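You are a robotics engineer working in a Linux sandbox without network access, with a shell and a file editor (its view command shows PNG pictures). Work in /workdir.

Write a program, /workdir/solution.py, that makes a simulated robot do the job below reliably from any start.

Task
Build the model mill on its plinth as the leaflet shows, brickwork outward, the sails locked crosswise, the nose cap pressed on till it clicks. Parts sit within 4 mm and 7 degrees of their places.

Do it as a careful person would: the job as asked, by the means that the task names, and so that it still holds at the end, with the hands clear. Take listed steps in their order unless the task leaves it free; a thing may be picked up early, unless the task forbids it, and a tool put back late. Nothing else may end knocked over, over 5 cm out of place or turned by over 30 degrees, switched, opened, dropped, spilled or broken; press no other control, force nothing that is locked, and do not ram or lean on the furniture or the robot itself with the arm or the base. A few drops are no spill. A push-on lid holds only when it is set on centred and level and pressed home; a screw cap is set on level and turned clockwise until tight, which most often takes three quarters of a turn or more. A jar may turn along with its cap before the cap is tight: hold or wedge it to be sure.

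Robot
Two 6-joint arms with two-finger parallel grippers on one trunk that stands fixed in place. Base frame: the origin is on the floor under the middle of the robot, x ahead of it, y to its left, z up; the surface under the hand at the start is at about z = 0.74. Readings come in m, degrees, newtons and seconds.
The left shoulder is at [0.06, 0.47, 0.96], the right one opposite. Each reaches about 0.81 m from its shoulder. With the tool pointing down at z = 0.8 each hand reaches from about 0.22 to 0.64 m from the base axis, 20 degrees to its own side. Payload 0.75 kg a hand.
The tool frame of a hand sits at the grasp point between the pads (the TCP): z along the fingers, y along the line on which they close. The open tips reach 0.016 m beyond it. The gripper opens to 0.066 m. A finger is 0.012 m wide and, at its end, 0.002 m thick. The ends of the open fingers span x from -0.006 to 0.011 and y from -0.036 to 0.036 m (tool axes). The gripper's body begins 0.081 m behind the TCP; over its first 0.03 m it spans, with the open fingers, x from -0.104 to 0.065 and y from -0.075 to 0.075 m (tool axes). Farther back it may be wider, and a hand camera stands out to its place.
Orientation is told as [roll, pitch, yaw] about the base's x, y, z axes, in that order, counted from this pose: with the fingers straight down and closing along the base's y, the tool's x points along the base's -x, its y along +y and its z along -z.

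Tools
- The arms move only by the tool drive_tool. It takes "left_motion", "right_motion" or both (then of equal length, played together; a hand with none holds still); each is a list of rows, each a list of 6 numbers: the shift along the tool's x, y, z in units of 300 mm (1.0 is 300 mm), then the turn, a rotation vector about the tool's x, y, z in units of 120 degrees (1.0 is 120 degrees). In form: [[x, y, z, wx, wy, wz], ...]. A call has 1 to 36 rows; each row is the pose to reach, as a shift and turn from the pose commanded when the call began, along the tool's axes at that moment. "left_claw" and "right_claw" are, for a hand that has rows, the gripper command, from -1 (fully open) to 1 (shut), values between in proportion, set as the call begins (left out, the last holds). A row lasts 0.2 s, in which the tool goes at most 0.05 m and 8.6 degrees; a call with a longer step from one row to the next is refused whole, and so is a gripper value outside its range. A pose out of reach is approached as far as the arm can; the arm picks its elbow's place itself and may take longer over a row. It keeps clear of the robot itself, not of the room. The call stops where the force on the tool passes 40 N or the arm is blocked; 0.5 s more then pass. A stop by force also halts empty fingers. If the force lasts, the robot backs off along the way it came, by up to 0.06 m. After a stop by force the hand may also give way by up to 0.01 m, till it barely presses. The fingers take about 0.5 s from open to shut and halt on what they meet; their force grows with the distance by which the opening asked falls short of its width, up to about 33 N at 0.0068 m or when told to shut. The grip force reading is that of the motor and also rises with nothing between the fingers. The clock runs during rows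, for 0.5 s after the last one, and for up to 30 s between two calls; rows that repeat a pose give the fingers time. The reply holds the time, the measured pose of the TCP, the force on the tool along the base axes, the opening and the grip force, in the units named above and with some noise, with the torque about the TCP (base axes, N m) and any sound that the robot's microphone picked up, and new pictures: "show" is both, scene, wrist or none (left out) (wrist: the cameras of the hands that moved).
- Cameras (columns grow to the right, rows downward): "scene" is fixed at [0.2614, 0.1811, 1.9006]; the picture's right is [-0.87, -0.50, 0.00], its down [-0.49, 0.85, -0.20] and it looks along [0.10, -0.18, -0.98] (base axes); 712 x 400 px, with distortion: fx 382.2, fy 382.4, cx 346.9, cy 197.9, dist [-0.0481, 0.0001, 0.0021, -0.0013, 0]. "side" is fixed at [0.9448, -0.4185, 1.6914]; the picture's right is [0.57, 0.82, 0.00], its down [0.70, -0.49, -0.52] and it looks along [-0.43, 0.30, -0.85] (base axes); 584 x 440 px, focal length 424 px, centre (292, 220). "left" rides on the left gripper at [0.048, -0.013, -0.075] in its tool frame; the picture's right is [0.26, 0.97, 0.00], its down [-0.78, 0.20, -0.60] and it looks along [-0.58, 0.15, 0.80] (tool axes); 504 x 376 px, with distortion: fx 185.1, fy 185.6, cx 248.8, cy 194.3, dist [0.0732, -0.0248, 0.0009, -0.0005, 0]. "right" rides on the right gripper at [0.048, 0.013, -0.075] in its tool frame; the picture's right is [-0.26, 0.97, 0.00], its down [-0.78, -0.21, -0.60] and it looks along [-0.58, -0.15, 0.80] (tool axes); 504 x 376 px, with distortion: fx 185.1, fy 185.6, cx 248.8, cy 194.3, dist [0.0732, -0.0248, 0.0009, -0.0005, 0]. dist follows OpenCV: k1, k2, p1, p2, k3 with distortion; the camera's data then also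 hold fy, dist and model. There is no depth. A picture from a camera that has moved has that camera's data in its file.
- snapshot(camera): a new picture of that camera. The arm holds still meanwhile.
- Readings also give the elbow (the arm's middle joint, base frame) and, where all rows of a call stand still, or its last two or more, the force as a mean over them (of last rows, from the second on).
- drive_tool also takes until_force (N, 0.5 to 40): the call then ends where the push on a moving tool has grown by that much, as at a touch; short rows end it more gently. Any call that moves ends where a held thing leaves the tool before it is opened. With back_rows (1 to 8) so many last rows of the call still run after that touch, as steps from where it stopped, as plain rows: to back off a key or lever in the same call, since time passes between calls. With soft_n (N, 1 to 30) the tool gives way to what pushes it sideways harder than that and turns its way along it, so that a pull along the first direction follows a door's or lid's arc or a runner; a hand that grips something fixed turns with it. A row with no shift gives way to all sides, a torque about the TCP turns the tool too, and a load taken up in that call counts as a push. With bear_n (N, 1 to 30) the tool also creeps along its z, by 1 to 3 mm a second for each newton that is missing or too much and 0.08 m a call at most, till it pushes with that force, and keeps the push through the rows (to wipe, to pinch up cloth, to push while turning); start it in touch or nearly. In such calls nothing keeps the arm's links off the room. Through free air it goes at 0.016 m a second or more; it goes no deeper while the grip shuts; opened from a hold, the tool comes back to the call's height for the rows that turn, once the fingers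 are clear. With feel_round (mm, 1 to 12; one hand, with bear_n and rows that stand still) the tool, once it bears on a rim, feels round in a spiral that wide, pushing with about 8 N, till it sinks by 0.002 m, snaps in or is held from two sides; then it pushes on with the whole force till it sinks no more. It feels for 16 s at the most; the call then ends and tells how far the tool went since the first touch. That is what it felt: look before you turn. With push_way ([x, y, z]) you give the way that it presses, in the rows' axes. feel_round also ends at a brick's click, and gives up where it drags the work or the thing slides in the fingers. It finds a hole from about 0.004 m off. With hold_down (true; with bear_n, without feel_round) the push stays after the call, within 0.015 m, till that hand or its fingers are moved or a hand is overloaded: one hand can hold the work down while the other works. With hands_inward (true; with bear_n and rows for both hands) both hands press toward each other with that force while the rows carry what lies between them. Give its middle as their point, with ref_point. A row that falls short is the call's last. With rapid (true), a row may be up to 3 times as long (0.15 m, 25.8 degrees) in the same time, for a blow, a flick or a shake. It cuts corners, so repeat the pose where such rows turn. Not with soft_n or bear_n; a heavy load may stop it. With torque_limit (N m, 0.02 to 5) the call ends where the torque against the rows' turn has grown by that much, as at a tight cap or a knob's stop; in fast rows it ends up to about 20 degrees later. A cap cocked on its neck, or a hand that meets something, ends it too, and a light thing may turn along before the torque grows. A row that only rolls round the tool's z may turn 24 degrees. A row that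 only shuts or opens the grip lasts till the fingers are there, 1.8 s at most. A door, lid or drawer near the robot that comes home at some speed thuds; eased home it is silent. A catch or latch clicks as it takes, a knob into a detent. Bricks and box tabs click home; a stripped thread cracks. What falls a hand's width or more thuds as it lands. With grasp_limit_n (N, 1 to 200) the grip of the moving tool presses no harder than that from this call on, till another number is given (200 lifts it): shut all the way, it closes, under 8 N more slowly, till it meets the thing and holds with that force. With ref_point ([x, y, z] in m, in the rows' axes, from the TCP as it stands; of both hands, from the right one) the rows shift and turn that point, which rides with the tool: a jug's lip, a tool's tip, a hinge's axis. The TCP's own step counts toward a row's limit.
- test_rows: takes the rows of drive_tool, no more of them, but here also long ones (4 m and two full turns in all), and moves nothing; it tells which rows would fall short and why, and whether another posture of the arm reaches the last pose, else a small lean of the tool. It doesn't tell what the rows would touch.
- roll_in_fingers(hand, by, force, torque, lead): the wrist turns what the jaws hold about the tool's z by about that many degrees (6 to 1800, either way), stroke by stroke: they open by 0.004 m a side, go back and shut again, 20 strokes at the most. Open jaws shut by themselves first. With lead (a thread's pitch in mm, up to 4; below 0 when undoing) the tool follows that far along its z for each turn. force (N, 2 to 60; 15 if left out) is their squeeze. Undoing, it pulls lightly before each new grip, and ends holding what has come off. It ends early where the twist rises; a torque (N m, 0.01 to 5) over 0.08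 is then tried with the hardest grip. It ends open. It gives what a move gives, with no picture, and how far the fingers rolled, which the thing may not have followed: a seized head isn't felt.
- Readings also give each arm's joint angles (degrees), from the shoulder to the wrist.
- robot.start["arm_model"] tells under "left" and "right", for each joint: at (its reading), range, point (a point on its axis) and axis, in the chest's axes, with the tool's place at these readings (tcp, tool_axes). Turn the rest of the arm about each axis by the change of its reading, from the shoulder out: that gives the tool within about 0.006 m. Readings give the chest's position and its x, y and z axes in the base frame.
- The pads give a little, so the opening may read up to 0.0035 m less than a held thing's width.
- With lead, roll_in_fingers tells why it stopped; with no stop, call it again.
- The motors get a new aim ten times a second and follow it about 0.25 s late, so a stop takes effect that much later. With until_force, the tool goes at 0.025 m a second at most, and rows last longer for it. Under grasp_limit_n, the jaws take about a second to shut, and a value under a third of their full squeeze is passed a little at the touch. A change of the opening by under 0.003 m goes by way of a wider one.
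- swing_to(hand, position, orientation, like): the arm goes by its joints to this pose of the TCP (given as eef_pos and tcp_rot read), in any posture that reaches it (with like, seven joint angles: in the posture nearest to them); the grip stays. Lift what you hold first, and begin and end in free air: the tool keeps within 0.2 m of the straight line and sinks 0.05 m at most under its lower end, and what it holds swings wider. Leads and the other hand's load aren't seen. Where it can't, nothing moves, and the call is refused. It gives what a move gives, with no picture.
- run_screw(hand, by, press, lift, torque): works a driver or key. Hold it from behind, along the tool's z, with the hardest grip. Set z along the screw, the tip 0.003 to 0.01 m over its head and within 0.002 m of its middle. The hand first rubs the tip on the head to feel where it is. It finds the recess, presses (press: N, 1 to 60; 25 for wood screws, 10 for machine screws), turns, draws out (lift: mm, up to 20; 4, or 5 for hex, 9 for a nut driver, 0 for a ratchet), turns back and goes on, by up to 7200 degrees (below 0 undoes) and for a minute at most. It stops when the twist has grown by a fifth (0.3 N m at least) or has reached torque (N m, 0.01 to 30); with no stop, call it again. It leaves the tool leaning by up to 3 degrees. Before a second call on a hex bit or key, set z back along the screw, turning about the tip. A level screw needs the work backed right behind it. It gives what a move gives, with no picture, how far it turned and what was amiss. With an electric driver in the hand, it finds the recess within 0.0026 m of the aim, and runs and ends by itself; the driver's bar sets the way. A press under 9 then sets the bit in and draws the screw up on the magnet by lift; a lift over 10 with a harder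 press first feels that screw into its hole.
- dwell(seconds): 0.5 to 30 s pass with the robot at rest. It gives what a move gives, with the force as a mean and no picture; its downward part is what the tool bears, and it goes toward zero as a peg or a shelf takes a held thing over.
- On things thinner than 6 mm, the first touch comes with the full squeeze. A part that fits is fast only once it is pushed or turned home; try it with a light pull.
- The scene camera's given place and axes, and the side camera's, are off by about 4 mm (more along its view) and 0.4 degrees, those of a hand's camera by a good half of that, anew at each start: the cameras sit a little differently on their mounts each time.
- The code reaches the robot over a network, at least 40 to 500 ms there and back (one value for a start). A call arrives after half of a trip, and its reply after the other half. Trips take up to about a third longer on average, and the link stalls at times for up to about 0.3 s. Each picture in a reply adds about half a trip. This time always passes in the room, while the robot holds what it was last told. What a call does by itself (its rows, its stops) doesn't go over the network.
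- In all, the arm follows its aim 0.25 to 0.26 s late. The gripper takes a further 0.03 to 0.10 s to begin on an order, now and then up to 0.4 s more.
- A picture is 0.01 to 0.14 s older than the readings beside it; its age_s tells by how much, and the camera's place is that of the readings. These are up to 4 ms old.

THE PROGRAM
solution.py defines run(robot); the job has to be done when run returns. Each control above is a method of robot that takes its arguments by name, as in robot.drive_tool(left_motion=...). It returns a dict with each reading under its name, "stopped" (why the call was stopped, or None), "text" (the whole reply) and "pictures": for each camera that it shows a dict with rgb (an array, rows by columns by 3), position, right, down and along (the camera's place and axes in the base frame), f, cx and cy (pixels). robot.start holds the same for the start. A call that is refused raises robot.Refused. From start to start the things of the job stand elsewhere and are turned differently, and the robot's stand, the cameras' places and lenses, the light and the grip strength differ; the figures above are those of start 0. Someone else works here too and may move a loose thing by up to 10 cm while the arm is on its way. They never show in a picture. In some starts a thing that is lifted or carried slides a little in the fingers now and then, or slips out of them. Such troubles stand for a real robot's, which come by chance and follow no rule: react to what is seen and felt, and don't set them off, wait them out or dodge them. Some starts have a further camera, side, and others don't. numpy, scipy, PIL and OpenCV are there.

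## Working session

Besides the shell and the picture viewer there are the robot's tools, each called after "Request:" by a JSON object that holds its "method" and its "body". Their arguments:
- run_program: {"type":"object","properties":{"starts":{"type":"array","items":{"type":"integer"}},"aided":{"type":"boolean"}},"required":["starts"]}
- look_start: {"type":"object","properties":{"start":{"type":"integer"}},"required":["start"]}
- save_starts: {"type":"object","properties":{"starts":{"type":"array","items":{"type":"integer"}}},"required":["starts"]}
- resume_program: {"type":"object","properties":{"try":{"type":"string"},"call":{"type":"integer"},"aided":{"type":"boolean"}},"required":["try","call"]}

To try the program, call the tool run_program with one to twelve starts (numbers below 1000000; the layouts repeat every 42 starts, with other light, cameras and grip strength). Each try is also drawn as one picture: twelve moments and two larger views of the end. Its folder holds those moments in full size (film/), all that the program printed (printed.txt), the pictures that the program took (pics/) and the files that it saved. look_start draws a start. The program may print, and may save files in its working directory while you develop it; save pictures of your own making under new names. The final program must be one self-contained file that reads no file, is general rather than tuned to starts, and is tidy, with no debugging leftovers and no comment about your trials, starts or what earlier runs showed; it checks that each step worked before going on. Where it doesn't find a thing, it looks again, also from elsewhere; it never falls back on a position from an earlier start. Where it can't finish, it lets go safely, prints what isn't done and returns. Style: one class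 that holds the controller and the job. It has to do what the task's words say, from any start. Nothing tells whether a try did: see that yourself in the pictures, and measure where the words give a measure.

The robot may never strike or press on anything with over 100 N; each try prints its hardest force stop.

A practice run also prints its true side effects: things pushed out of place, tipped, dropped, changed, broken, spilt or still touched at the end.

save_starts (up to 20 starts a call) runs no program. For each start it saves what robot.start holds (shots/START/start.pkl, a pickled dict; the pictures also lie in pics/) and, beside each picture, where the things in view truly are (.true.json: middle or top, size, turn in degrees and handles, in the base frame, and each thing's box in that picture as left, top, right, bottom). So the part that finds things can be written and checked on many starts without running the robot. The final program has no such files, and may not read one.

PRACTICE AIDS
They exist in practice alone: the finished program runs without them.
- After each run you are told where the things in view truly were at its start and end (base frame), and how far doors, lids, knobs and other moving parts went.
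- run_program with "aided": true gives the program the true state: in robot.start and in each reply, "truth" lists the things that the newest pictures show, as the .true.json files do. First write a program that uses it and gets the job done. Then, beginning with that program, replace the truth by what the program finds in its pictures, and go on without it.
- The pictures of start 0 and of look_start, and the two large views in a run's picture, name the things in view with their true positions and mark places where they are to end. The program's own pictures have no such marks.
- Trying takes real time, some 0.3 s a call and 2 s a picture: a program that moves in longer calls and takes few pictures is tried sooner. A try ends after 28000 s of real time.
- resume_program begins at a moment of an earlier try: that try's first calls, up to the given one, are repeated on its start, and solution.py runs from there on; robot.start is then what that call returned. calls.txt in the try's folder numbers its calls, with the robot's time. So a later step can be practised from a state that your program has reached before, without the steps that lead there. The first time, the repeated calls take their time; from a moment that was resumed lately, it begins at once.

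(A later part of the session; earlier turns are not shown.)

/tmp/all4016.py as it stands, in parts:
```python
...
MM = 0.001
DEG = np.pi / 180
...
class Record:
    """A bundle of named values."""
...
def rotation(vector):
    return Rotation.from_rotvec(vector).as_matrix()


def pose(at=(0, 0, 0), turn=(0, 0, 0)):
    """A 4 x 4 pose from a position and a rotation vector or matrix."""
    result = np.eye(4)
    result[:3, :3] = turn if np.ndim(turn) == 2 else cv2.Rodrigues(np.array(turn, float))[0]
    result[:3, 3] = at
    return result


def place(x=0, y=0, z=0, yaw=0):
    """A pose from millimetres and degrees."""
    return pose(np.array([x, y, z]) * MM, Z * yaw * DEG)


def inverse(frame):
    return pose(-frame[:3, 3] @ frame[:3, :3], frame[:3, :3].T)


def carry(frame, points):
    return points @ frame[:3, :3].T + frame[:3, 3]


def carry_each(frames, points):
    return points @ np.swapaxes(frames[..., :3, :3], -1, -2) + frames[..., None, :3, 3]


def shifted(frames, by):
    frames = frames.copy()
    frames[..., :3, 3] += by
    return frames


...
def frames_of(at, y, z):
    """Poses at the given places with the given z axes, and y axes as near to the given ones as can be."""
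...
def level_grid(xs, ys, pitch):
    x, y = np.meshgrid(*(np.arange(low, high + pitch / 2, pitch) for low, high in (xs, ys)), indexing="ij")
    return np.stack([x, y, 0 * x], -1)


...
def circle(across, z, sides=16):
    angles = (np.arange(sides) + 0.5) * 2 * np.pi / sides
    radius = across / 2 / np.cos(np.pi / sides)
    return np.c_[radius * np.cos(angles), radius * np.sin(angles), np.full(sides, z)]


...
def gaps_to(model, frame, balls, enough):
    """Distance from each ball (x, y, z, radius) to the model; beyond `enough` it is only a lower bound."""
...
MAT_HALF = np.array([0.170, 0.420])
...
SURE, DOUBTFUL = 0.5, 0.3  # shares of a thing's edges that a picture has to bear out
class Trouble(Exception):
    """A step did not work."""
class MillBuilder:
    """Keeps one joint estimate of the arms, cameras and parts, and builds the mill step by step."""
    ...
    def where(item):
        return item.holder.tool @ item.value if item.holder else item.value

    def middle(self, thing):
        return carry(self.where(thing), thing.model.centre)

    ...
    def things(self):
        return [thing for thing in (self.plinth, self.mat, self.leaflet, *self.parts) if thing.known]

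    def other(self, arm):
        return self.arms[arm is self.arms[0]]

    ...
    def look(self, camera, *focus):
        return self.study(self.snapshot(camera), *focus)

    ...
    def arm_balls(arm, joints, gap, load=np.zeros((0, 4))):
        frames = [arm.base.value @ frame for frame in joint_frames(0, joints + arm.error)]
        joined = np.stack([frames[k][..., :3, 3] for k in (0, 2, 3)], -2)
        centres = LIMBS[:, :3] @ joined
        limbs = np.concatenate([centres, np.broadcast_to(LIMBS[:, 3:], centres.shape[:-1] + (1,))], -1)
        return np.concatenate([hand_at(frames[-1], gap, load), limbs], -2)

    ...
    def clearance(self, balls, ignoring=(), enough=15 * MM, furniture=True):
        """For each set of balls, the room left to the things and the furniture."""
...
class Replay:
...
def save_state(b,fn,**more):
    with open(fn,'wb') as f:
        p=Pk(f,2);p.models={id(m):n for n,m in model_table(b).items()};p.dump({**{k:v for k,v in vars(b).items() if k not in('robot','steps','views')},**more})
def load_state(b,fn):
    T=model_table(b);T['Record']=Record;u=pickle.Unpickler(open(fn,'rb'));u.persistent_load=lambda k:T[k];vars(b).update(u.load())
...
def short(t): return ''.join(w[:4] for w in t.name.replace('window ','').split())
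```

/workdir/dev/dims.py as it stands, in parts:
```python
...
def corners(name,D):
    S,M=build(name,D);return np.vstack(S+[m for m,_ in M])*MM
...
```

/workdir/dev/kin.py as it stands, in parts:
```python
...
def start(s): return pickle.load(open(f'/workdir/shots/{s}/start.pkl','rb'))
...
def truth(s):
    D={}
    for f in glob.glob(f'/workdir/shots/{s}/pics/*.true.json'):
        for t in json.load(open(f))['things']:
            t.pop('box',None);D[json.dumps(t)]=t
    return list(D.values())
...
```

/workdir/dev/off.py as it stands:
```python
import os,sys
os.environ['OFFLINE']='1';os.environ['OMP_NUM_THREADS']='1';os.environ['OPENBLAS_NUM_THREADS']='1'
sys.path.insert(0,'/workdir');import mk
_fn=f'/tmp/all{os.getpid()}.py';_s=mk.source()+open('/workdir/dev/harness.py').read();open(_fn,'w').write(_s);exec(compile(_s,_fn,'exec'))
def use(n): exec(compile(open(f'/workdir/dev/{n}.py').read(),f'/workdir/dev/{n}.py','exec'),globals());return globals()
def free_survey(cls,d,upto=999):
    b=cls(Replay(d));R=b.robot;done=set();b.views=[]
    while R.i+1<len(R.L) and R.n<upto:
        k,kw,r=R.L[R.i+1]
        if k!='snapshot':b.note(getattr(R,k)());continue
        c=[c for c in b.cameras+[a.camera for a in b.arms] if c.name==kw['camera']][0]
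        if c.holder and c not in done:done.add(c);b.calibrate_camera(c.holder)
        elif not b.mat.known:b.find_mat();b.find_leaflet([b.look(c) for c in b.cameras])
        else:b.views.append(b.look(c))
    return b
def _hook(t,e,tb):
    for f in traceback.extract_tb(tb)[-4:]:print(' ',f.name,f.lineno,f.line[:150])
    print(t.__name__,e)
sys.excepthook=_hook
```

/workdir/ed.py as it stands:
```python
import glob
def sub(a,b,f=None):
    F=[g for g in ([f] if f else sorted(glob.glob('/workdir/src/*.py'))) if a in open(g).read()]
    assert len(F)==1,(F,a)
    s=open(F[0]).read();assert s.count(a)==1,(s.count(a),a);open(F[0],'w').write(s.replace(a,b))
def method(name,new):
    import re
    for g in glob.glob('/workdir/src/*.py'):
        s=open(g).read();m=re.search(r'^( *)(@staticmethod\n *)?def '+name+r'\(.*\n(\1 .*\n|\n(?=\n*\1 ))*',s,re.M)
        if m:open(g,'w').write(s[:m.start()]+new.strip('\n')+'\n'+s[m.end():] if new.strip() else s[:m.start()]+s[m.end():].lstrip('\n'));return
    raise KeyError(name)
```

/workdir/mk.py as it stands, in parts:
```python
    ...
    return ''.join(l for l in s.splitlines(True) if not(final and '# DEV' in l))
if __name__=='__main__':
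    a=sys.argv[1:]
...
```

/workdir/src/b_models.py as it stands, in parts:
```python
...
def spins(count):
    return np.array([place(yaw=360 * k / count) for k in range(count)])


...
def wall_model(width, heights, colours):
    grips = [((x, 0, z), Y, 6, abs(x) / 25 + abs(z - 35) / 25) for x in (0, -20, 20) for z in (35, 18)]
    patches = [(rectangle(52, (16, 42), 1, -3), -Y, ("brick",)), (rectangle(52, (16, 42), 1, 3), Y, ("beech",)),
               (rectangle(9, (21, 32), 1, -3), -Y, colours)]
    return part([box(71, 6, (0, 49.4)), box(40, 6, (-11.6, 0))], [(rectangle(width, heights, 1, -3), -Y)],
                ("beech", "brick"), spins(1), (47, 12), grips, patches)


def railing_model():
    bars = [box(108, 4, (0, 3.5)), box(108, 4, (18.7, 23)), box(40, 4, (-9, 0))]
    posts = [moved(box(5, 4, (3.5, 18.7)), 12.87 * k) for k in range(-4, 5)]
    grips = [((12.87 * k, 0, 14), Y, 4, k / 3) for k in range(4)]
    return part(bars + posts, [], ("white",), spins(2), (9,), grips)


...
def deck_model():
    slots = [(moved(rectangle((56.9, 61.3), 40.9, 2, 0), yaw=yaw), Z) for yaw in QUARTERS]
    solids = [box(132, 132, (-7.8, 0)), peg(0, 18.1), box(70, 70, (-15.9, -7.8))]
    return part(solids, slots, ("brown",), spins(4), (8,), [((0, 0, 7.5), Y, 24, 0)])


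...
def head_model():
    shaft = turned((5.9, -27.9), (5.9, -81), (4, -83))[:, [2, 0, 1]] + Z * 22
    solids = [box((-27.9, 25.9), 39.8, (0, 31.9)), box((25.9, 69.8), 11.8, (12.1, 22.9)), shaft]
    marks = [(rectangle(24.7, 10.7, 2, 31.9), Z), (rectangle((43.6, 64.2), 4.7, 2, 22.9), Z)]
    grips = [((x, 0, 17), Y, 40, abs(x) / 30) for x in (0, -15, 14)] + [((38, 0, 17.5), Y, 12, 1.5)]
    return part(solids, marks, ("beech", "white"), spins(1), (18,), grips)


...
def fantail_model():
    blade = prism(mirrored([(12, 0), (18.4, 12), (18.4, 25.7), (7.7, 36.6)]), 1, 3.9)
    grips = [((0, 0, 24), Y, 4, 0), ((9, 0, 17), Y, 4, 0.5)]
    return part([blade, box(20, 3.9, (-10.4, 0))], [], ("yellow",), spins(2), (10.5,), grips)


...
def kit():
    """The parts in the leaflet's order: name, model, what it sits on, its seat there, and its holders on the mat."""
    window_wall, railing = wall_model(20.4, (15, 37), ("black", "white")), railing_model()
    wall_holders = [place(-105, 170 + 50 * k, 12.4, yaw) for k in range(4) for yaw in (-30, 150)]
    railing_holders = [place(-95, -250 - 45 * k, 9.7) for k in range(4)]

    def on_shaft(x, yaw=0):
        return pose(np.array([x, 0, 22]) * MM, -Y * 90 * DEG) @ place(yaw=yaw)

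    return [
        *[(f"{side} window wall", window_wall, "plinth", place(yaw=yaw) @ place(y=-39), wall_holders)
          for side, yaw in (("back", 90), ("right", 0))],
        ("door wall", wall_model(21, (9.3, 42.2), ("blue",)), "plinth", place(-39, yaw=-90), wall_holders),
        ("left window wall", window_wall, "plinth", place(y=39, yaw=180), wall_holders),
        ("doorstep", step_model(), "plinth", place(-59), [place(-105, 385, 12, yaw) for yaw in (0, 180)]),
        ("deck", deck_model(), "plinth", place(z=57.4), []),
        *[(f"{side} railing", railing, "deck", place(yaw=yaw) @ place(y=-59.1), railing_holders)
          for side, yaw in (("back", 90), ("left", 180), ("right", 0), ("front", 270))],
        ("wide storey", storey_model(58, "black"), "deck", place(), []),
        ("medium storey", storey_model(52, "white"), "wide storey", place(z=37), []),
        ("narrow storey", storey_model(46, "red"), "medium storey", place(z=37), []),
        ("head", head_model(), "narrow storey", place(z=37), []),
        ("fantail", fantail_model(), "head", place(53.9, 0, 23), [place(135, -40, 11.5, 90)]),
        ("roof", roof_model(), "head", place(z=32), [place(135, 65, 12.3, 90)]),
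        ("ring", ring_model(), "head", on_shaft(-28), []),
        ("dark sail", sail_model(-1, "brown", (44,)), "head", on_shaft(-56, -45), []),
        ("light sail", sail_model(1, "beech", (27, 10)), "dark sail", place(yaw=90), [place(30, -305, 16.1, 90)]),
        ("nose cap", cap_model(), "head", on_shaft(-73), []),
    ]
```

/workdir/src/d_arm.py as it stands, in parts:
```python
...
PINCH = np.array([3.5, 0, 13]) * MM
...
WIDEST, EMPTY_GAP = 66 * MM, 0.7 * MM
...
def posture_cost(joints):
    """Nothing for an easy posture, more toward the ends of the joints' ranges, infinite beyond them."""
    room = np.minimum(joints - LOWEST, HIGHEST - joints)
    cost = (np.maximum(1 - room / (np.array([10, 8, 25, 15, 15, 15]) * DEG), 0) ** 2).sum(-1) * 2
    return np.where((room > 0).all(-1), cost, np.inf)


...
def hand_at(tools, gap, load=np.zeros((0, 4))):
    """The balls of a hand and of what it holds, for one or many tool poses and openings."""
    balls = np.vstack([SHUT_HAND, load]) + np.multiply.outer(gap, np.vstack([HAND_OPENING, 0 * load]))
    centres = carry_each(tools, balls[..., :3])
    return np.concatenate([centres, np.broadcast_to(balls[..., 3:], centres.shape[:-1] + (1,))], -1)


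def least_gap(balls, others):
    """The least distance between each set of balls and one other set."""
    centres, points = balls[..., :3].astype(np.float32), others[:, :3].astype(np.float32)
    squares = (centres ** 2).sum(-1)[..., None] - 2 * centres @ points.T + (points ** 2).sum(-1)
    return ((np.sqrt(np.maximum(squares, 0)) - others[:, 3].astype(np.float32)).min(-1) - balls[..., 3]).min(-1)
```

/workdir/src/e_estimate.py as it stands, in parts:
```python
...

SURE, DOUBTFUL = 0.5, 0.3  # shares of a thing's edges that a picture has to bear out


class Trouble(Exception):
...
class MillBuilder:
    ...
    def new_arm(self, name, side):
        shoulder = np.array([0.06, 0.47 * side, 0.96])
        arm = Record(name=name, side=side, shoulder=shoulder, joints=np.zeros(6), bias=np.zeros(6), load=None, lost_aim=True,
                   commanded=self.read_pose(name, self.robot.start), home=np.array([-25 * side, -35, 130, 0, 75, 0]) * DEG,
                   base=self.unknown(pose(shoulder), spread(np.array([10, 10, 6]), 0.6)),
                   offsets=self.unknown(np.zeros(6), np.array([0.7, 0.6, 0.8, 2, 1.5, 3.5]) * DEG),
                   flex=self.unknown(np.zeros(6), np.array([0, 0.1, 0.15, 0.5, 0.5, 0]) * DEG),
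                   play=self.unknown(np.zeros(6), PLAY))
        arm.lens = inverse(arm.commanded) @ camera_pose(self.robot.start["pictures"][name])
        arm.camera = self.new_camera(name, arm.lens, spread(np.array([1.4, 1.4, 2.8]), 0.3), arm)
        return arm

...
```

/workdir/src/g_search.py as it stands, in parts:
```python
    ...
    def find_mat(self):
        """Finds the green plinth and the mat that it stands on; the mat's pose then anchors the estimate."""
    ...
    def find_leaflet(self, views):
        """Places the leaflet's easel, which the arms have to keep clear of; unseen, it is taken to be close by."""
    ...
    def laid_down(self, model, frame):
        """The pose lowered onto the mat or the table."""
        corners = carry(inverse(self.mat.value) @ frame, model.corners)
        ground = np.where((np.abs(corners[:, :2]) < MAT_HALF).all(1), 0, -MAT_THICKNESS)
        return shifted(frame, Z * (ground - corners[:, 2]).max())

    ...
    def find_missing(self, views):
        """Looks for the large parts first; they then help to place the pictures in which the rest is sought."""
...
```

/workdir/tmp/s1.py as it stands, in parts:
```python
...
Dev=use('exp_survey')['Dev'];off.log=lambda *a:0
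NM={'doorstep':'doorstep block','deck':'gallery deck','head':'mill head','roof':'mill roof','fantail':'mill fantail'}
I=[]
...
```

```bash
cd /workdir; cat >> src/d_arm.py <<'E'


# ---------------------------------------------------------------- grasps

STANDOFF, LIFT = 35 * MM, 30 * MM
PASSING, LAYING = 5.0, 4.0  # costs of handing a part over, and of laying it down or taking it up again


def opening(width):
    return np.minimum(width + 13 * MM, WIDEST)


def crowding(gaps, balls):
    """The cost of the gaps that a set of balls leaves to its surroundings."""
    costs = 2 * np.maximum(1 - gaps / (0.3 * balls[..., 3] + 3 * MM), 0) ** 2
    return np.where((gaps > -0.9 * MM).all(-1), costs.max(-1) + 0.1 * costs.sum(-1), np.inf)


def grasps_of(model):
    """The ways to hold a part: the tool's poses in the part's axes, with their widths and costs."""
    if model.grasps is None:
        found = []
        for (point, line, width, cost), side in itertools.product(model.grips, (1, -1)):
            ways = rotation(np.outer(np.arange(0, 360, 15) * DEG, line)) @ (X if line[2] else Z)
            found += [(tool @ pose(-PINCH), width * MM, cost) for tool in frames_of(np.array(point) * MM, line * side, ways)]
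        tools, widths, costs = map(np.array, zip(*found))
        balls = np.hstack([hand_at(tools, widths), *(hand_at(tools @ place(z=-back), opening(widths)) for back in (-1.5, 15))])
        fine = gaps_to(model, np.eye(4), balls.reshape(-1, 4), MM).reshape(len(tools), -1).min(1) > -1.3 * MM
        model.grasps = Record(tools=tools[fine], widths=widths[fine], costs=costs[fine], passing=None)
    return model.grasps


def passing_costs(model, tool, width):
    """The cost of handing a part, held so, to each grasp of the other hand, for each likeness."""
    grasps = grasps_of(model)
    takers = inverse(tool) @ model.likenesses[:, None] @ grasps.tools
    worth = (takers[..., 2, 2] < 0.4) & (np.linalg.norm(carry_each(takers, PINCH[None])[..., 0, :] - PINCH, axis=-1) > 15 * MM)
    costs = np.full(worth.shape, np.inf)
    widths = np.broadcast_to(grasps.widths, worth.shape)[worth]
    gaps = least_gap(hand_at(takers[worth], widths + 6 * MM), hand_at(np.eye(4), width + 6 * MM))
    costs[worth] = np.where(gaps > 6 * MM, PASSING + 3 * np.maximum(1 - gaps / (20 * MM), 0), np.inf)
    return costs + grasps.costs


def laying_costs(model, tools, widths):
    """The cost of laying a part down, or taking it up, for each way it can rest, each likeness and each grasp."""
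    ups = np.array(model.rests)[:, 2]
    floors = (ups @ model.corners.T).min(1)
    heights = ups @ model.balance - floors
    tools = model.likenesses[:, None] @ tools
    balls = hand_at(tools, opening(widths))
    return np.array([LAYING + height / heights.min() + tools[..., :3, 2] @ up + crowding(balls @ np.r_[up, -1] - floor, balls)
                     for up, floor, height in zip(ups, floors, heights)])
E
cat > src/h_plan.py <<'E'
    # ------------------------------------------------------------ planning

    def seat(self, step):
        return self.where(self.built[step.base]) @ step.seat

    def reach_costs(self, arm, thing, tools, widths, way):
        """The cost of having the hand on the thing at these poses, with room to back off and to shift the given way."""
        postures = self.postures(arm, np.array([tools, tools @ pose(-Z * STANDOFF), shifted(tools, way / 2), shifted(tools, way)]))
        costs = posture_cost(postures).max(0) + 0.4 * (1 + tools[..., 2, 2]) + 0.2 * np.abs(postures[0, ..., 3])
        fine = np.isfinite(costs) & (np.ptp(postures, axis=0).max(-1) < 50 * DEG)
        costs[~fine] = np.inf
        if fine.any():
            balls = self.arm_balls(arm, postures[:, fine], opening(np.broadcast_to(widths, fine.shape)[fine]))
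            costs[fine] += crowding(self.clearance(balls[..., None, :], [thing], 24 * MM), balls).max(0)
        return costs

    def seating_costs(self, arm, step, thing, tools, widths):
        seat = self.seat(step)
        return self.reach_costs(arm, thing, seat @ thing.model.likenesses[:, None] @ tools, widths, seat[:3, 2] * (thing.model.gates[0] + HOVER))

    def costs_to_go(self, step, thing, changes):
        """For each arm and grasp, the cost of seating the thing with at most so many changes of grasp."""
        model, grasps = thing.model, grasps_of(thing.model)
        costs = np.array([self.seating_costs(arm, step, thing, grasps.tools, grasps.widths).min(0) for arm in self.arms])
        costs += grasps.costs
        if changes and grasps.passing is None:
            grasps.passing = np.array([passing_costs(model, *grasp).min(0) for grasp in zip(grasps.tools, grasps.widths)])
        for _ in range(changes):
            laying = laying_costs(model, grasps.tools, grasps.widths).min(1)
            by_laying = (laying + (laying + costs.min(0)).min(1, keepdims=True)).min(0)
            costs = np.minimum(np.minimum(costs, by_laying), (grasps.passing + costs[::-1, None]).min(2))
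        return costs

    def choose_pick(self, step, things):
        """The best of the things to take for a step: the thing, the arm, the tool's pose on it and the grip's width."""
        grasps = grasps_of(step.model)
        tools = step.model.likenesses[:, None] @ grasps.tools
        picks = grasps.costs + [[self.reach_costs(arm, thing, self.where(thing) @ tools, grasps.widths, Z * LIFT)
                                 for arm in self.arms] for thing in things]
        for changes in (0, 3):
            costs = picks + self.costs_to_go(step, things[0], changes)[:, None]
            if costs.min() < picks.min() + PASSING + 2:
                break
        if not np.isfinite(costs.min()):
            raise Trouble(f"no grasp was found for the {step.name}")
        self.plan_cost = costs.min(), picks.ravel()[costs.argmin()], changes  # DEV
        thing, arm, likeness, grasp = np.unravel_index(costs.argmin(), costs.shape)
        return things[thing], self.arms[arm], tools[likeness, grasp], grasps.widths[grasp]

    def free_spots(self, thing):
        """Places on the mat, near the robot's middle, with room for the thing."""
        reach = MAT_HALF - thing.model.radius - 30 * MM
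        spots = carry(self.mat.value, level_grid(*zip(-reach, reach), 25 * MM).reshape(-1, 3))
        room = self.clearance(np.insert(spots + Z * 40 * MM, 3, 0, 1)[:, None], [thing], 0.1 + thing.model.radius)
        low = [self.clearance(np.insert(spots[:, None] + circle(2.5 * thing.model.radius * share, 5 * MM), 3, 0, 2), [thing]) for share in (0.1, 0.5, 1)]
        spots = spots[(room > 39 * MM) & (np.min(low, 0) > 4 * MM)]
        return spots[np.argsort(np.linalg.norm(spots[:, :2] - [0.3, 0], axis=1))[:48:3]]

    def choose_change(self, step, thing):
        """How to get a better grasp on a held thing: its pose for the change, and the other hand's grasp on it
        there, or None if it is to be laid down."""
        model, grasps, giver = thing.model, grasps_of(thing.model), thing.holder
        held, to_go = inverse(thing.value), self.costs_to_go(step, thing, 2)
        tools = model.likenesses[:, None] @ grasps.tools
        places = carry(self.mat.value, np.array([(-110, y, z) for y in (-110, -40, 30) for z in (100, 160)]) * MM)
        passing = passing_costs(model, held, giver.width) + to_go[:, None]
        passing[self.arms.index(giver)] = np.inf
        options = [(passing, Rotation.random(400, random_state=0).as_matrix(), True)]
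        for rest, down, up in zip(model.rests, laying_costs(model, held[None], giver.width), laying_costs(model, grasps.tools, grasps.widths)):
            turns = spins(24)[:, :3, :3] @ rest @ model.likenesses[down.argmin(), :3, :3]
            options.append((down.min() + up + grasps.costs + to_go[:, None], turns, False))
        best = np.inf, None, None
        for costs, turns, in_air in sorted(options, key=lambda option: option[0].min()):
            if costs.min() >= best[0]:
                break
            frames = [pose(spot - turn @ model.centre, turn) for spot in (places if in_air else self.free_spots(thing)) for turn in turns]
            frames = np.array(frames if in_air else [self.laid_down(model, frame) for frame in frames]).reshape(-1, 4, 4)
            giving = self.reach_costs(giver, thing, frames @ held, giver.width, Z * LIFT * (not in_air))
            frames, giving = frames[giving < 4], giving[giving < 4]
            for arm, likeness, grasp in zip(*np.unravel_index(np.argsort(costs, None)[:30 * bool(len(frames))], costs.shape)):
                if costs[arm, likeness, grasp] + giving.min() + 1.5 < best[0]:
                    taking = tools[likeness, grasp], grasps.widths[grasp]
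                    both = giving + self.reach_costs(self.arms[arm], thing, frames @ taking[0], taking[1], Z * LIFT * (not in_air))
                    if costs[arm, likeness, grasp] + both.min() < best[0]:
                        best = costs[arm, likeness, grasp] + both.min(), frames[both.argmin()], taking if in_air else None
        return best
E
python3 - <<'E'
from ed import *
sub("SURE, DOUBTFUL = 0.5, 0.3  # shares of a thing's edges that a picture has to bear out\n","SURE, DOUBTFUL = 0.5, 0.3  # shares of a thing's edges that a picture has to bear out\nHOVER = 15 * MM  # how far before its first gate a part is brought\n")
sub("load=None, lost_aim=True,","load=None, width=0.0, lost_aim=True,")
sub("for x in (0, -20, 20) for z in (35, 18)]\n","for x in (0, -20, 20) for z in (35, 18)]\n    grips += [((x, 0, 24.7), Z, 49.4, 1) for x in (-28, 28)]\n")
sub("grips = [((12.87 * k, 0, 14), Y, 4, k / 3) for k in range(4)]","grips = [((12.87 * k, 0, 14), Y, 4, k / 3) for k in range(4)] + [((32, y, 11.5), Z, 23, 1) for y in (-1.5, 1.5)]")
sub("grips = [((0, 0, 24), Y, 4, 0), ((9, 0, 17), Y, 4, 0.5)]","grips = [((0, 0, 24), Y, 4, 0), ((9, 0, 17), Y, 4, 0.5), ((0, 1.5, 19), X, 37, 1)]")
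sub("[((0, 0, 7.5), Y, 24, 0)])","[((0, 0, 7.5), Y, 24, 0), ((50, 0, -3.9), Z, 8, 2)])")
sub("+ [((38, 0, 17.5), Y, 12, 1.5)]","+ [((38, 0, 17.5), Y, 12, 1.5), ((-20, 0, 16), Z, 32, 1)]")
E
cat > tmp/pl.py <<'E'
import sys;sys.path.insert(0,'/workdir/dev')
import off
from off import *
for s in sys.argv[1:]:
    b=MillBuilder(Replay(f'runs/015_start{s}'));load_state(b,f'tmp/sv{s}.pkl');print('START',s,b.mat.value[:3,3]);t0=time.time();out=[]
    for st in b.steps:
        C=[p for p in b.parts if p.model is st.model and p not in b.built.values()]
        try:
            t,arm,tool,w=b.choose_pick(st,C);o=f'{short(st)}:{arm.name[0]} {b.plan_cost[0]:.1f}/{b.plan_cost[1]:.1f} t{np.degrees(np.arccos(-(b.where(t)@tool)[2,2])):.0f}'
            for k in range(4):
                t.holder=arm;t.value=inverse(tool);arm.width=w
                c=b.seating_costs(arm,st,t,tool[None],w).min()
                if c<7:break
                c2,fr,tk=b.choose_change(st,t)
                if c<=c2:break
                if tk:tool,w=tk;arm=b.other(arm);o+=f' PASS{c2:.1f}'
                else:
                    t.holder=None;t.value=fr;t,arm,tool,w=b.choose_pick(st,[t]);o+=f' LAY{c2:.1f}{arm.name[0]}'
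            o+=f' s{c:.1f} a{np.degrees(np.arccos(-tool[2,2])):.0f} w{w*1e3:.0f}'
        except Trouble as e:o=f'{short(st)}:FAIL';t=C[0]
        out.append(o);t.holder=None;t.value=b.seat(st);b.built[st.name]=t
    print(' | '.join(out),f'{time.time()-t0:.0f}s')
E
python3 tmp/pl.py 0 2 3 7 > tmp/o1 2>&1 & python3 tmp/pl.py 10 12 31 36 > tmp/o2 2>&1; wait; cat tmp/o1 tmp/o2
```

```text
START 0 [ 0.53 -0.    0.75]
backwall:FAIL | righwall:l 7.8/0.9 t30 PASS7.3 s0.3 a45 w6 | doorwall:l 11.9/0.1 t15 PASS12.4 PASS6.1 s0.2 a30 w6 | leftwall:l 0.7/0.1 t30 s0.6 a30 w6 | door:l 14.2/2.0 t44 LAY12.9r s1.1 a30 w32 | deck:l 0.7/0.4 t45 s0.4 a45 w24 | backrail:FAIL | leftrail:r 6.4/1.1 t30 PASS5.7 s0.3 a45 w4 | righrail:r 0.2/0.1 t30 s0.1 a30 w4 | fronrail:r 0.2/0.1 t30 s0.2 a30 w4 | widestor:l 3.2/1.6 t30 s0.1 a30 w54 | medistor:r 0.7/0.3 t45 s0.4 a45 w24 | narrstor:l 0.9/0.5 t59 s0.4 a60 w24 | head:r 11.0/3.0 t15 PASS8.4 s0.8 a90 w40 | fant:FAIL | roof:FAIL | ring:l 1.8/0.4 t1 s1.5 a0 w16 | darksail:FAIL | lighsail:r 6.8/3.7 t16 s2.8 a15 w16 | nosecap:FAIL 18s
START 2 [0.54 0.01 0.75]
backwall:FAIL | righwall:l 7.8/0.9 t30 PASS7.3 s0.3 a45 w6 | doorwall:l 6.3/2.1 t15 s2.7 a15 w6 | leftwall:l 0.7/0.1 t30 s0.6 a30 w6 | door:l 9.7/0.0 t3 LAY10.1r s1.0 a30 w32 | deck:l 1.0/0.7 t45 s0.4 a45 w24 | backrail:FAIL | leftrail:r 6.8/4.0 t60 s1.9 a60 w4 | righrail:r 0.2/0.1 t30 s0.1 a30 w4 | fronrail:r 0.3/0.1 t30 s0.2 a30 w4 | widestor:l 0.6/0.3 t44 s0.3 a45 w24 | medistor:r 0.4/0.1 t35 s0.3 a45 w24 | narrstor:l 0.8/0.4 t60 s0.4 a60 w24 | head:r 10.6/2.7 t15 PASS8.4 s0.8 a90 w40 | fant:FAIL | roof:l 2.9/0.9 t60 s1.7 a60 w46 | ring:l 2.5/1.0 t2 s1.5 a0 w16 | darksail:FAIL | lighsail:r 2.4/0.4 t30 s1.8 a30 w16 | nosecap:r 2.9/2.7 t45 s0.3 a45 w18 10s
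START 3 [0.47 0.03 0.75]
backwall:l 0.2/0.1 t30 s0.1 a30 w6 | righwall:l 2.9/2.5 t45 s0.3 a45 w6 | doorwall:l 0.6/0.0 t0 s0.6 a0 w6 | leftwall:l 0.1/0.0 t15 s0.1 a15 w6 | door:l 2.0/0.1 t15 s1.9 a15 w32 | deck:l 0.1/0.0 t15 s0.0 a15 w24 | backrail:r 3.1/1.3 t45 s0.8 a45 w4 | leftrail:r 6.4/1.1 t30 PASS5.7 s0.3 a45 w4 | righrail:r 0.2/0.1 t30 s0.2 a30 w4 | fronrail:r 0.2/0.1 t30 s0.1 a30 w4 | widestor:l 0.5/0.2 t34 s0.3 a45 w24 | medistor:l 0.3/0.2 t30 s0.1 a30 w24 | narrstor:l 0.3/0.1 t31 s0.1 a30 w24 | head:r 10.6/2.2 t0 PASS13.3 PASS6.8 s0.5 a60 w40 | fant:FAIL | roof:l 4.8/3.6 t44 s0.3 a45 w46 | ring:l 2.8/0.6 t18 s2.1 a15 w16 | darksail:r 0.7/0.0 t1 s0.7 a0 w16 | lighsail:r 3.2/0.3 t15 s2.7 a15 w16 | nosecap:l 0.7/0.2 t29 s0.5 a30 w18 10s
START 7 [0.52 0.   0.75]
backwall:FAIL | righwall:l 7.8/0.9 t30 PASS7.3 s0.3 a45 w6 | doorwall:l 6.2/2.3 t15 s2.4 a15 w6 | leftwall:l 2.3/0.9 t30 s0.6 a30 w6 | door:l 9.7/0.2 t29 LAY9.6r s1.0 a30 w32 | deck:l 1.2/0.9 t45 s0.3 a45 w24 | backrail:r 15.1/0.0 t15 PASS15.8 PASS10.4 s2.1 a60 w4 | leftrail:r 6.4/1.1 t30 PASS5.7 s0.3 a45 w4 | righrail:r 0.2/0.1 t30 s0.2 a30 w4 | fronrail:r 0.2/0.1 t30 s0.1 a30 w4 | widestor:l 3.2/1.6 t30 s0.1 a30 w54 | medistor:r 0.5/0.2 t45 s0.3 a45 w24 | narrstor:l 0.8/0.4 t60 s0.4 a60 w24 | head:r 10.7/2.7 t15 PASS8.4 s0.8 a90 w40 | fant:FAIL | roof:l 4.3/1.8 t45 s1.6 a45 w46 | ring:l 4.4/2.9 t6 s1.5 a0 w16 | darksail:FAIL | lighsail:r 4.5/1.9 t15 s2.3 a15 w16 | nosecap:l 0.7/0.1 t16 s0.6 a15 w18 13s
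START 10 [ 0.53 -0.    0.75]
backwall:FAIL | righwall:l 7.8/0.9 t30 PASS7.3 s0.3 a45 w6 | doorwall:l 11.8/0.0 t14 PASS12.5 PASS6.1 s0.2 a30 w6 | leftwall:l 1.0/0.3 t30 s0.7 a30 w6 | door:l 9.5/0.0 t12 LAY9.9l s1.4 a30 w32 | deck:l 1.0/0.4 t45 s0.6 a45 w24 | backrail:FAIL | leftrail:r 6.4/1.1 t30 PASS5.7 s0.3 a45 w4 | righrail:r 0.2/0.1 t30 s0.2 a30 w4 | fronrail:r 0.2/0.1 t30 s0.1 a30 w4 | widestor:l 1.5/1.0 t59 s0.4 a60 w24 | medistor:r 0.5/0.2 t46 s0.3 a45 w24 | narrstor:l 0.9/0.5 t60 s0.4 a60 w24 | head:r 10.6/2.6 t15 PASS8.3 s0.8 a90 w40 | fant:FAIL | roof:FAIL | ring:r 2.4/0.9 t3 s1.5 a0 w16 | darksail:r 0.9/0.3 t30 s0.6 a30 w16 | lighsail:r 2.4/0.4 t30 s1.8 a30 w16 | nosecap:l 0.5/0.1 t30 s0.4 a30 w18 18s
START 12 [0.52 0.01 0.75]
backwall:FAIL | righwall:l 7.8/0.9 t30 PASS7.3 s0.3 a45 w6 | doorwall:l 11.8/0.0 t15 PASS12.5 PASS6.0 s0.2 a30 w6 | leftwall:l 3.3/1.4 t30 s1.2 a30 w6 | door:l 10.9/0.6 t28 LAY10.7l s1.3 a30 w32 | deck:l 0.8/0.3 t45 s0.5 a45 w24 | backrail:FAIL | leftrail:r 6.4/1.1 t30 PASS5.7 s0.3 a45 w4 | righrail:r 0.2/0.1 t30 s0.2 a30 w4 | fronrail:r 0.2/0.1 t30 s0.1 a30 w4 | widestor:l 3.3/1.7 t30 s0.2 a30 w54 | medistor:r 0.8/0.3 t45 s0.5 a45 w24 | narrstor:l 0.9/0.4 t60 s0.4 a60 w24 | head:r 11.0/3.1 t15 PASS8.4 s0.8 a90 w40 | fant:FAIL | roof:r 3.7/1.3 t46 s1.5 a45 w46 | ring:l 1.8/0.3 t2 s1.5 a0 w16 | darksail:FAIL | lighsail:r 2.3/0.4 t30 s1.8 a30 w16 | nosecap:l 0.7/0.1 t12 s0.6 a15 w18 15s
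START 31 [0.48 0.01 0.75]
backwall:l 2.4/0.9 t30 s0.7 a30 w6 | righwall:l 4.3/2.0 t45 s2.3 a45 w6 | doorwall:l 0.7/0.4 t15 s0.3 a15 w6 | leftwall:l 0.2/0.0 t15 s0.2 a15 w6 | door:l 1.1/0.1 t17 s1.0 a30 w32 | deck:l 0.3/0.2 t30 s0.1 a30 w24 | backrail:r 1.0/0.6 t45 s0.3 a45 w4 | leftrail:r 2.2/1.0 t45 s0.6 a45 w4 | righrail:r 0.1/0.0 t15 s0.1 a15 w4 | fronrail:r 0.1/0.0 t15 s0.0 a15 w4 | widestor:l 0.3/0.1 t30 s0.2 a30 w24 | medistor:r 0.2/0.1 t30 s0.1 a30 w24 | narrstor:l 0.5/0.3 t44 s0.3 a45 w24 | head:r 9.7/2.3 t0 PASS7.8 s0.6 a75 w40 | fant:FAIL | roof:FAIL | ring:l 2.3/0.8 t2 s1.5 a0 w16 | darksail:r 0.8/0.0 t1 s0.8 a0 w16 | lighsail:r 2.3/0.4 t30 s1.8 a30 w16 | nosecap:r 0.9/0.3 t17 s0.6 a15 w18 7s
START 36 [0.47 0.04 0.75]
backwall:l 0.2/0.1 t30 s0.2 a30 w6 | righwall:l 2.5/1.2 t15 s0.5 a15 w6 | doorwall:l 0.2/0.0 t1 s0.2 a0 w6 | leftwall:l 0.1/0.0 t15 s0.0 a15 w6 | door:l 14.9/4.6 t28 LAY10.5l s1.0 a30 w32 | deck:l 0.1/0.0 t8 s0.0 a15 w24 | backrail:r 2.7/1.2 t45 s0.5 a45 w4 | leftrail:r 6.4/1.1 t30 PASS5.7 s0.3 a45 w4 | righrail:r 0.3/0.1 t30 s0.2 a30 w4 | fronrail:r 0.2/0.1 t30 s0.1 a30 w4 | widestor:l 0.1/0.0 t15 s0.1 a15 w24 | medistor:l 0.2/0.1 t30 s0.1 a30 w24 | narrstor:l 0.3/0.2 t30 s0.1 a30 w24 | head:r 9.7/1.4 t1 PASS13.3 PASS6.8 s0.5 a60 w40 | fant:FAIL | roof:FAIL | ring:l 1.9/0.4 t0 s1.5 a0 w16 | darksail:r 2.0/1.2 t30 s0.6 a30 w16 | lighsail:r 6.1/3.3 t15 s2.6 a15 w16 | nosecap:l 0.6/0.1 t31 s0.4 a30 w18 12s
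```

```bash
cd /workdir; cat > tmp/pl2.py <<'E'
import sys;sys.path.insert(0,'/workdir/dev')
import off
from off import *
def why(b,arm,t,tools,widths,way):
    P=b.postures(arm,np.array([tools,tools@pose(-Z*STANDOFF),shifted(tools,way/2),shifted(tools,way)]))
    pc=posture_cost(P);c=b.reach_costs(arm,t,tools,widths,way)
    wr=np.linalg.norm(tools[...,:3,3]-.1998*tools[...,:3,2]-arm.base.value[:3,3],axis=-1)
    o=f'{arm.name[0]} wr{wr.min():.3f} ik{np.isfinite(pc[0]).sum()}/{np.isfinite(pc.max(0)).sum()} ok{np.isfinite(c).sum()} c{c.min():.1f}'
    f=np.isfinite(pc.max(0))
    if f.any() and not np.isfinite(c).any():
        balls=b.arm_balls(arm,P[:,f],opening(np.broadcast_to(widths,f.shape)[f]));g=b.clearance(balls[...,None,:],[t],.024);k=g.min((0,2)).argmax();i,j=np.unravel_index(g[:,k].argmin(),g[:,k].shape)
        n=min(b.things(),key=lambda x:9 if x is t else gaps_to(x.model,x.value,balls[i,k,j][None],.1)[0]).name
        o+=f' best gap {g[i,k,j]*1e3:.1f} st{i} ball{j} {n} tilt{np.degrees(np.arccos(-tools[f][k][2,2])):.0f}'
    return o
s=sys.argv[1]
b=MillBuilder(Replay(f'runs/015_start{s}'));load_state(b,f'tmp/sv{s}.pkl');print(b.mat.value[:3,3]*1e3,[a.base.value[:3,3]*1e3 for a in b.arms])
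for st in b.steps:
    t=[p for p in b.parts if p.model is st.model and p not in b.built.values()][0];G=grasps_of(st.model);T=st.model.likenesses[:,None]@G.tools;S=b.seat(st)
    if short(st) in sys.argv[2:]:
        print(st.name,len(G.tools),carry(inverse(b.mat.value),b.middle(t))*1e3)
        print('  pick',[why(b,a,t,t.value@T,G.widths,Z*LIFT) for a in b.arms]);print('  seat',[why(b,a,t,S@T,G.widths,S[:3,2]*(st.model.gates[0]+HOVER)) for a in b.arms])
    t.value=S;b.built[st.name]=t
E
python3 tmp/pl2.py 0 backwall backrail fant roof darksail nosecap head; python3 tmp/pl2.py 36 fant roof head; python3 - <<'E'
import pickle
s=pickle.load(open('/workdir/shots/0/start.pkl','rb'))
print([(j['at'],j['range']) for j in s['arm_model']['left']['joints']] if 'joints' in s['arm_model']['left'] else s['arm_model']['left'])
E
```

```text
[527.96  -3.42 751.03] [array([ 60.92, 470.81, 959.59]), array([  55.21, -466.39,  960.07])]
back window wall 340 [-104.9   169.85   31.61]
  pick ['l wr0.275 ik77/63 ok28 c0.0', 'r wr0.547 ik0/0 ok0 cinf']
  seat ['l wr0.499 ik1/1 ok0 cinf best gap -45.7 st0 ball77 narrow storey tilt90', 'r wr0.497 ik2/2 ok0 cinf best gap -47.8 st0 ball81 medium storey tilt90']
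back railing 241 [ -94.41 -250.33   17.11]
  pick ['l wr0.617 ik0/0 ok0 cinf', 'r wr0.268 ik178/174 ok107 c0.0']
  seat ['l wr0.498 ik12/12 ok0 cinf best gap -21.0 st0 ball70 plinth tilt90', 'r wr0.496 ik12/12 ok0 cinf best gap -23.2 st0 ball81 medium storey tilt90']
head 181 [  33.58 -145.06   16.01]
  pick ['l wr0.608 ik0/0 ok0 cinf', 'r wr0.421 ik35/35 ok4 c2.5']
  seat ['l wr0.446 ik30/27 ok13 c0.4', 'r wr0.442 ik32/30 ok14 c0.4']
fantail 144 [134.9  -40.21  24.8 ]
  pick ['l wr0.661 ik0/0 ok0 cinf', 'r wr0.595 ik0/0 ok0 cinf']
  seat ['l wr0.566 ik31/25 ok1 c5.3', 'r wr0.560 ik36/29 ok1 c5.5']
roof 144 [135.92  65.22  21.22]
  pick ['l wr0.586 ik0/0 ok0 cinf', 'r wr0.676 ik0/0 ok0 cinf']
  seat ['l wr0.536 ik56/50 ok15 c0.4', 'r wr0.529 ik61/54 ok17 c0.4']
dark sail 74 [ 198.38 -332.23   -0.11]
  pick ['l wr0.846 ik0/0 ok0 cinf', 'r wr0.508 ik0/0 ok0 cinf']
  seat ['l wr0.462 ik57/57 ok47 c0.6', 'r wr0.455 ik33/29 ok26 c0.5']
nose cap 48 [155.85 -86.04   9.4 ]
  pick ['l wr0.649 ik0/0 ok0 cinf', 'r wr0.548 ik0/0 ok0 cinf']
  seat ['l wr0.406 ik236/230 ok174 c0.1', 'r wr0.400 ik238/238 ok182 c0.1']
[471.08  42.44 751.23] [array([ 56.14, 464.18, 961.41]), array([  64.09, -476.3 ,  962.57])]
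head 181 [  33.48 -144.79   16.02]
  pick ['l wr0.538 ik0/0 ok0 cinf', 'r wr0.407 ik39/39 ok11 c1.1']
  seat ['l wr0.372 ik51/47 ok24 c0.1', 'r wr0.443 ik29/26 ok11 c0.4']
fantail 144 [135.1  -39.98  24.44]
  pick ['l wr0.590 ik0/0 ok0 cinf', 'r wr0.596 ik0/0 ok0 cinf']
  seat ['l wr0.494 ik79/73 ok23 c0.2', 'r wr0.561 ik33/32 ok8 c1.1']
roof 144 [138.21  15.53  18.46]
  pick ['l wr0.507 ik15/15 ok0 cinf best gap -52.2 st0 ball79 deck tilt65', 'r wr0.593 ik0/0 ok0 cinf']
  seat ['l wr0.466 ik101/88 ok30 c0.1', 'r wr0.518 ik58/56 ok13 c0.5']
{'at': [50.76, 10.82, 0.0, 75.33, -0.02, 95.15, 50.56], 'range': [[-175.0, 175.0], [-104.0, 70.0], [0.0, 0.0], [2.0, 178.0], [-175.0, 175.0], [-105.0, 126.0], [-175.0, 175.0]], 'point': [[0.06, 0.47, -0.048], [0.06, 0.47, 0.0], [0.06, 0.47, 0.0], [0.1326, 0.3811, 0.2835], [0.2588, 0.2265, 0.2969], [0.322, 0.1492, 0.3036], [0.3205, 0.1511, 0.1989]], 'axis': [[0.0, 0.0, -1.0], [0.7745, 0.6325, 0.0], [0.0, 0.0, 0.0], [0.7745, 0.6325, 0.0], [-0.6311, 0.7728, -0.0671], [0.7745, 0.6325, 0.0003], [0.0141, -0.0179, 0.9997]], 'slides': [False, False, False, False, False, False, False], 'tcp': [0.3192, 0.1528, 0.1039], 'tool_axes': [[-0.9999, 0.0027, 0.0134], [0.0029, 0.9998, 0.0178], [-0.0133, 0.0179, -0.9998]]}
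```

```bash
cd /workdir; cat > tmp/lay.py <<'E'
import sys;sys.path.insert(0,'/workdir/dev')
import off
from off import *
import kin
class Still:
    def __init__(s,n):s.start=pickle.load(open(f'shots/{n}/start.pkl','rb'))
    def snapshot(s,camera):return s.start
if __name__=='__main__':
  for s in map(int,sys.argv[1:]):
    b=MillBuilder(Still(s));b.find_mat();b.find_leaflet([b.look(c) for c in b.cameras]);V=[b.look(c) for c in b.cameras];b.find_missing(V)
    T=kin.truth(s);o=[x for x in T if x['name']=='door wall'];o=o[0]['centre']-np.array([-.105,.27,.031]) if o else np.zeros(3)
    out=[f'{short(p)[:4]}({",".join(str(int(v)) for v in carry(inverse(b.mat.value),b.middle(p))[:2]*1e3)})' if p.known else short(p)[:4]+'?' for p in b.parts if p.name in('ring','nose cap','dark sail')]
    out+=[f'{x["name"].replace("mill ","").replace("gallery ","")[:4]}({",".join(str(int(v)) for v in (x["centre"]-o)[:2]*1e3)})' for x in T if x['name'] in('mill head','mill roof','mill fantail','gallery deck','wide storey')]
    print(s,(o[:2]*1e3).round().astype(int),len(b.cameras),*out);save_state(b,f'tmp/st{s}.pkl')
E
python3 tmp/lay.py $(seq 0 20) > tmp/o1 2>&1 & python3 tmp/lay.py $(seq 21 41) > tmp/o2 2>&1; wait; cat tmp/o1 tmp/o2
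```

```text
0 [525  -5] 2 ring(-190,-9) dark(197,-332) nose(156,-86) deck(35,355) wide(104,174) head(34,-145) roof(135,65) fant(135,-39)
1 [425  -5] 2 ring(-90,9) dark(178,-348) nose(-104,-212) deck(38,309) wide(115,165) head(34,-145) roof(135,65) fant(135,-39)
2 [525  -5] 2 ring(-49,234) dark(213,-317) nose(126,-98) deck(140,348) wide(51,124) head(34,-145) roof(-128,105) fant(135,-39)
3 [475  45] 2 ring(-91,85) dark(-42,-454) nose(-131,109) deck(-78,479) wide(194,278) head(34,-145) roof(-128,22) fant(135,-39)
4 [475  95] 2 ring(-177,174) dark(128,-321) nose(-117,61) deck(92,376) wide(114,165) head(34,-144) roof(135,65) fant(135,-39)
5 [425  -5] 2 ring(39,199) dark(165,-376) nose(-152,-75) deck(117,381) wide(127,177) head(34,-145) roof(135,65) fant(135,-39)
6 [475  45] 2 ring(82,142) dark(161,-369) nose(-182,49) deck(82,405) wide(-6,263) head(34,-145) roof(147,154) fant(135,-39)
7 [525  -5] 2 ring(-183,128) dark(203,-325) nose(20,222) deck(150,336) wide(98,193) head(34,-145) roof(-7,144) fant(135,-39)
8 [425  -5] 2 ring(-68,126) dark(62,-248) nose(54,129) deck(123,377) wide(74,242) head(34,-145) roof(-97,-157) fant(135,-39)
9 [425  -5] 2 ring(-107,-205) dark(190,-303) nose(-84,62) deck(136,377) wide(111,139) head(34,-145) roof(135,65) fant(135,-39)
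10 [525  -5] 2 ring(-94,-206) dark(134,-365) nose(-166,290) deck(62,323) wide(-142,-11) head(34,-145) roof(130,25) fant(135,-39)
11 [475  -5] 2 ring(-114,-64) dark(123,-405) nose(-167,-153) deck(84,356) wide(92,217) head(34,-145) roof(135,65) fant(135,-39)
12 [525  -5] 2 ring(-29,231) dark(178,-342) nose(-187,53) deck(157,322) wide(40,137) head(34,-145) roof(-143,-28) fant(135,-39)
13 [525  -5] 2 ring(-156,51) dark(183,-359) nose(-157,-81) deck(103,328) wide(114,165) head(34,-145) roof(135,65) fant(135,-39)
14 [525  95] 2 ring(-200,236) dark(163,-395) nose? deck(163,315) wide(59,191) head(34,-144) roof(135,65) fant(135,-39)
15 [475  -5] 2 ring(-105,-54) dark(105,-309) nose(-180,-90) deck(75,300) wide(-9,419) head(34,-145) roof(122,165) fant(135,-39)
16 [475  -5] 2 ring(-116,109) dark(119,-305) nose(159,-116) deck(93,316) wide(114,165) head(34,-145) roof(135,65) fant(135,-39)
17 [425  -5] 2 ring(100,175) dark(166,-388) nose(-13,198) deck(36,430) wide(14,270) head(34,-145) roof(135,65) fant(135,-39)
18 [425  -5] 2 ring(-95,-149) dark(177,-375) nose(-140,73) deck(134,362) wide(135,192) head(34,-145) roof(123,31) fant(135,-39)
19 [425  -5] 2 ring? dark(201,-316) nose(-30,214) deck(59,331) wide(110,132) head(34,-145) roof(-147,100) fant(135,-39)
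20 [525  -5] 2 ring(-179,154) dark(156,-345) nose(-119,-127) deck(107,318) wide(23,135) head(34,-145) roof(135,65) fant(135,-39)
21 [475  95] 2 ring(-127,-217) dark(148,-325) nose(-182,204) deck(179,305) wide(114,165) head(34,-144) roof(135,65) fant(135,-39)
22 [525  -5] 2 ring(-51,118) dark(163,-379) nose(-162,-211) deck(175,315) wide(0,263) head(34,-145) roof(135,65) fant(135,-39)
23 [475  -5] 2 ring(-186,288) dark(205,-348) nose(-188,179) deck(49,297) wide(114,165) head(34,-145) roof(135,65) fant(135,-39)
24 [475  -5] 2 ring(-47,135) dark(167,-393) nose(48,187) deck(25,398) wide(114,165) head(34,-145) roof(-21,252) fant(135,-39)
25 [475  45] 2 ring(-162,-105) dark(202,-323) nose(164,75) deck(33,384) wide(89,161) head(34,-145) roof(-119,106) fant(135,-39)
26 [525  -5] 2 ring(-158,155) dark(186,-321) nose(-154,48) deck(120,319) wide(90,164) head(34,-145) roof(135,65) fant(135,-39)
27 [525  95] 2 ring(-178,123) dark(170,-344) nose(-41,180) deck(65,396) wide(52,256) head(34,-144) roof(135,65) fant(135,-39)
28 [525  -5] 2 ring(123,-88) dark(-84,-467) nose(-186,7) deck(36,328) wide(-9,174) head(34,-145) roof(135,65) fant(135,-39)
29 [525  -5] 2 ring? dark(138,-329) nose(-97,-63) deck(110,364) wide(114,165) head(34,-145) roof(135,65) fant(135,-39)
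30 [525  -5] 2 ring(-187,-161) dark(119,-305) nose(-187,-58) deck(101,341) wide(114,165) head(34,-145) roof(135,65) fant(135,-39)
31 [475  -5] 2 ring(-148,10) dark(-33,-458) nose(-186,-350) deck(117,360) wide(138,195) head(34,-145) roof(135,65) fant(135,-39)
32 [525  -5] 2 ring(-55,-208) dark(120,-330) nose(-123,103) deck(74,300) wide(99,148) head(34,-145) roof(185,252) fant(135,-39)
33 [525  95] 2 ring(95,167) dark(92,-314) nose(-58,-222) deck(130,355) wide(-12,444) head(34,-144) roof(135,65) fant(135,-39)
34 [475  45] 2 ring(-40,-220) dark(188,-361) nose(-180,19) deck(133,320) wide(141,158) head(34,-145) roof(-27,243) fant(135,-39)
35 [475  45] 2 ring(-88,-78) dark(149,-332) nose(-123,-86) deck(26,339) wide(-131,87) head(34,-145) roof(196,287) fant(135,-39)
36 [475  45] 2 ring(-124,80) dark(224,-273) nose(-151,125) deck(-22,459) wide(114,165) head(34,-145) roof(138,16) fant(135,-39)
37 [525  -5] 2 ring(-92,-19) dark(203,-264) nose(-165,101) deck(70,346) wide(59,150) head(34,-145) roof(128,20) fant(135,-39)
38 [425  45] 2 ring(-125,-211) dark(121,-392) nose(147,120) deck(43,343) wide(186,269) head(34,-145) roof(94,136) fant(135,-39)
39 [475  45] 2 ring(-180,224) dark(131,-355) nose(-88,0) deck(142,324) wide(144,158) head(34,-145) roof(135,65) fant(135,-39)
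40 [525  -5] 2 ring(7,113) dark(-39,-473) nose(-106,-104) deck(37,345) wide(101,127) head(34,-145) roof(202,-266) fant(135,-39)
41 [475  95] 2 ring(-45,182) dark(217,-254) nose(-149,94) deck(80,389) wide(113,242) head(34,-144) roof(143,114) fant(135,-39)
```

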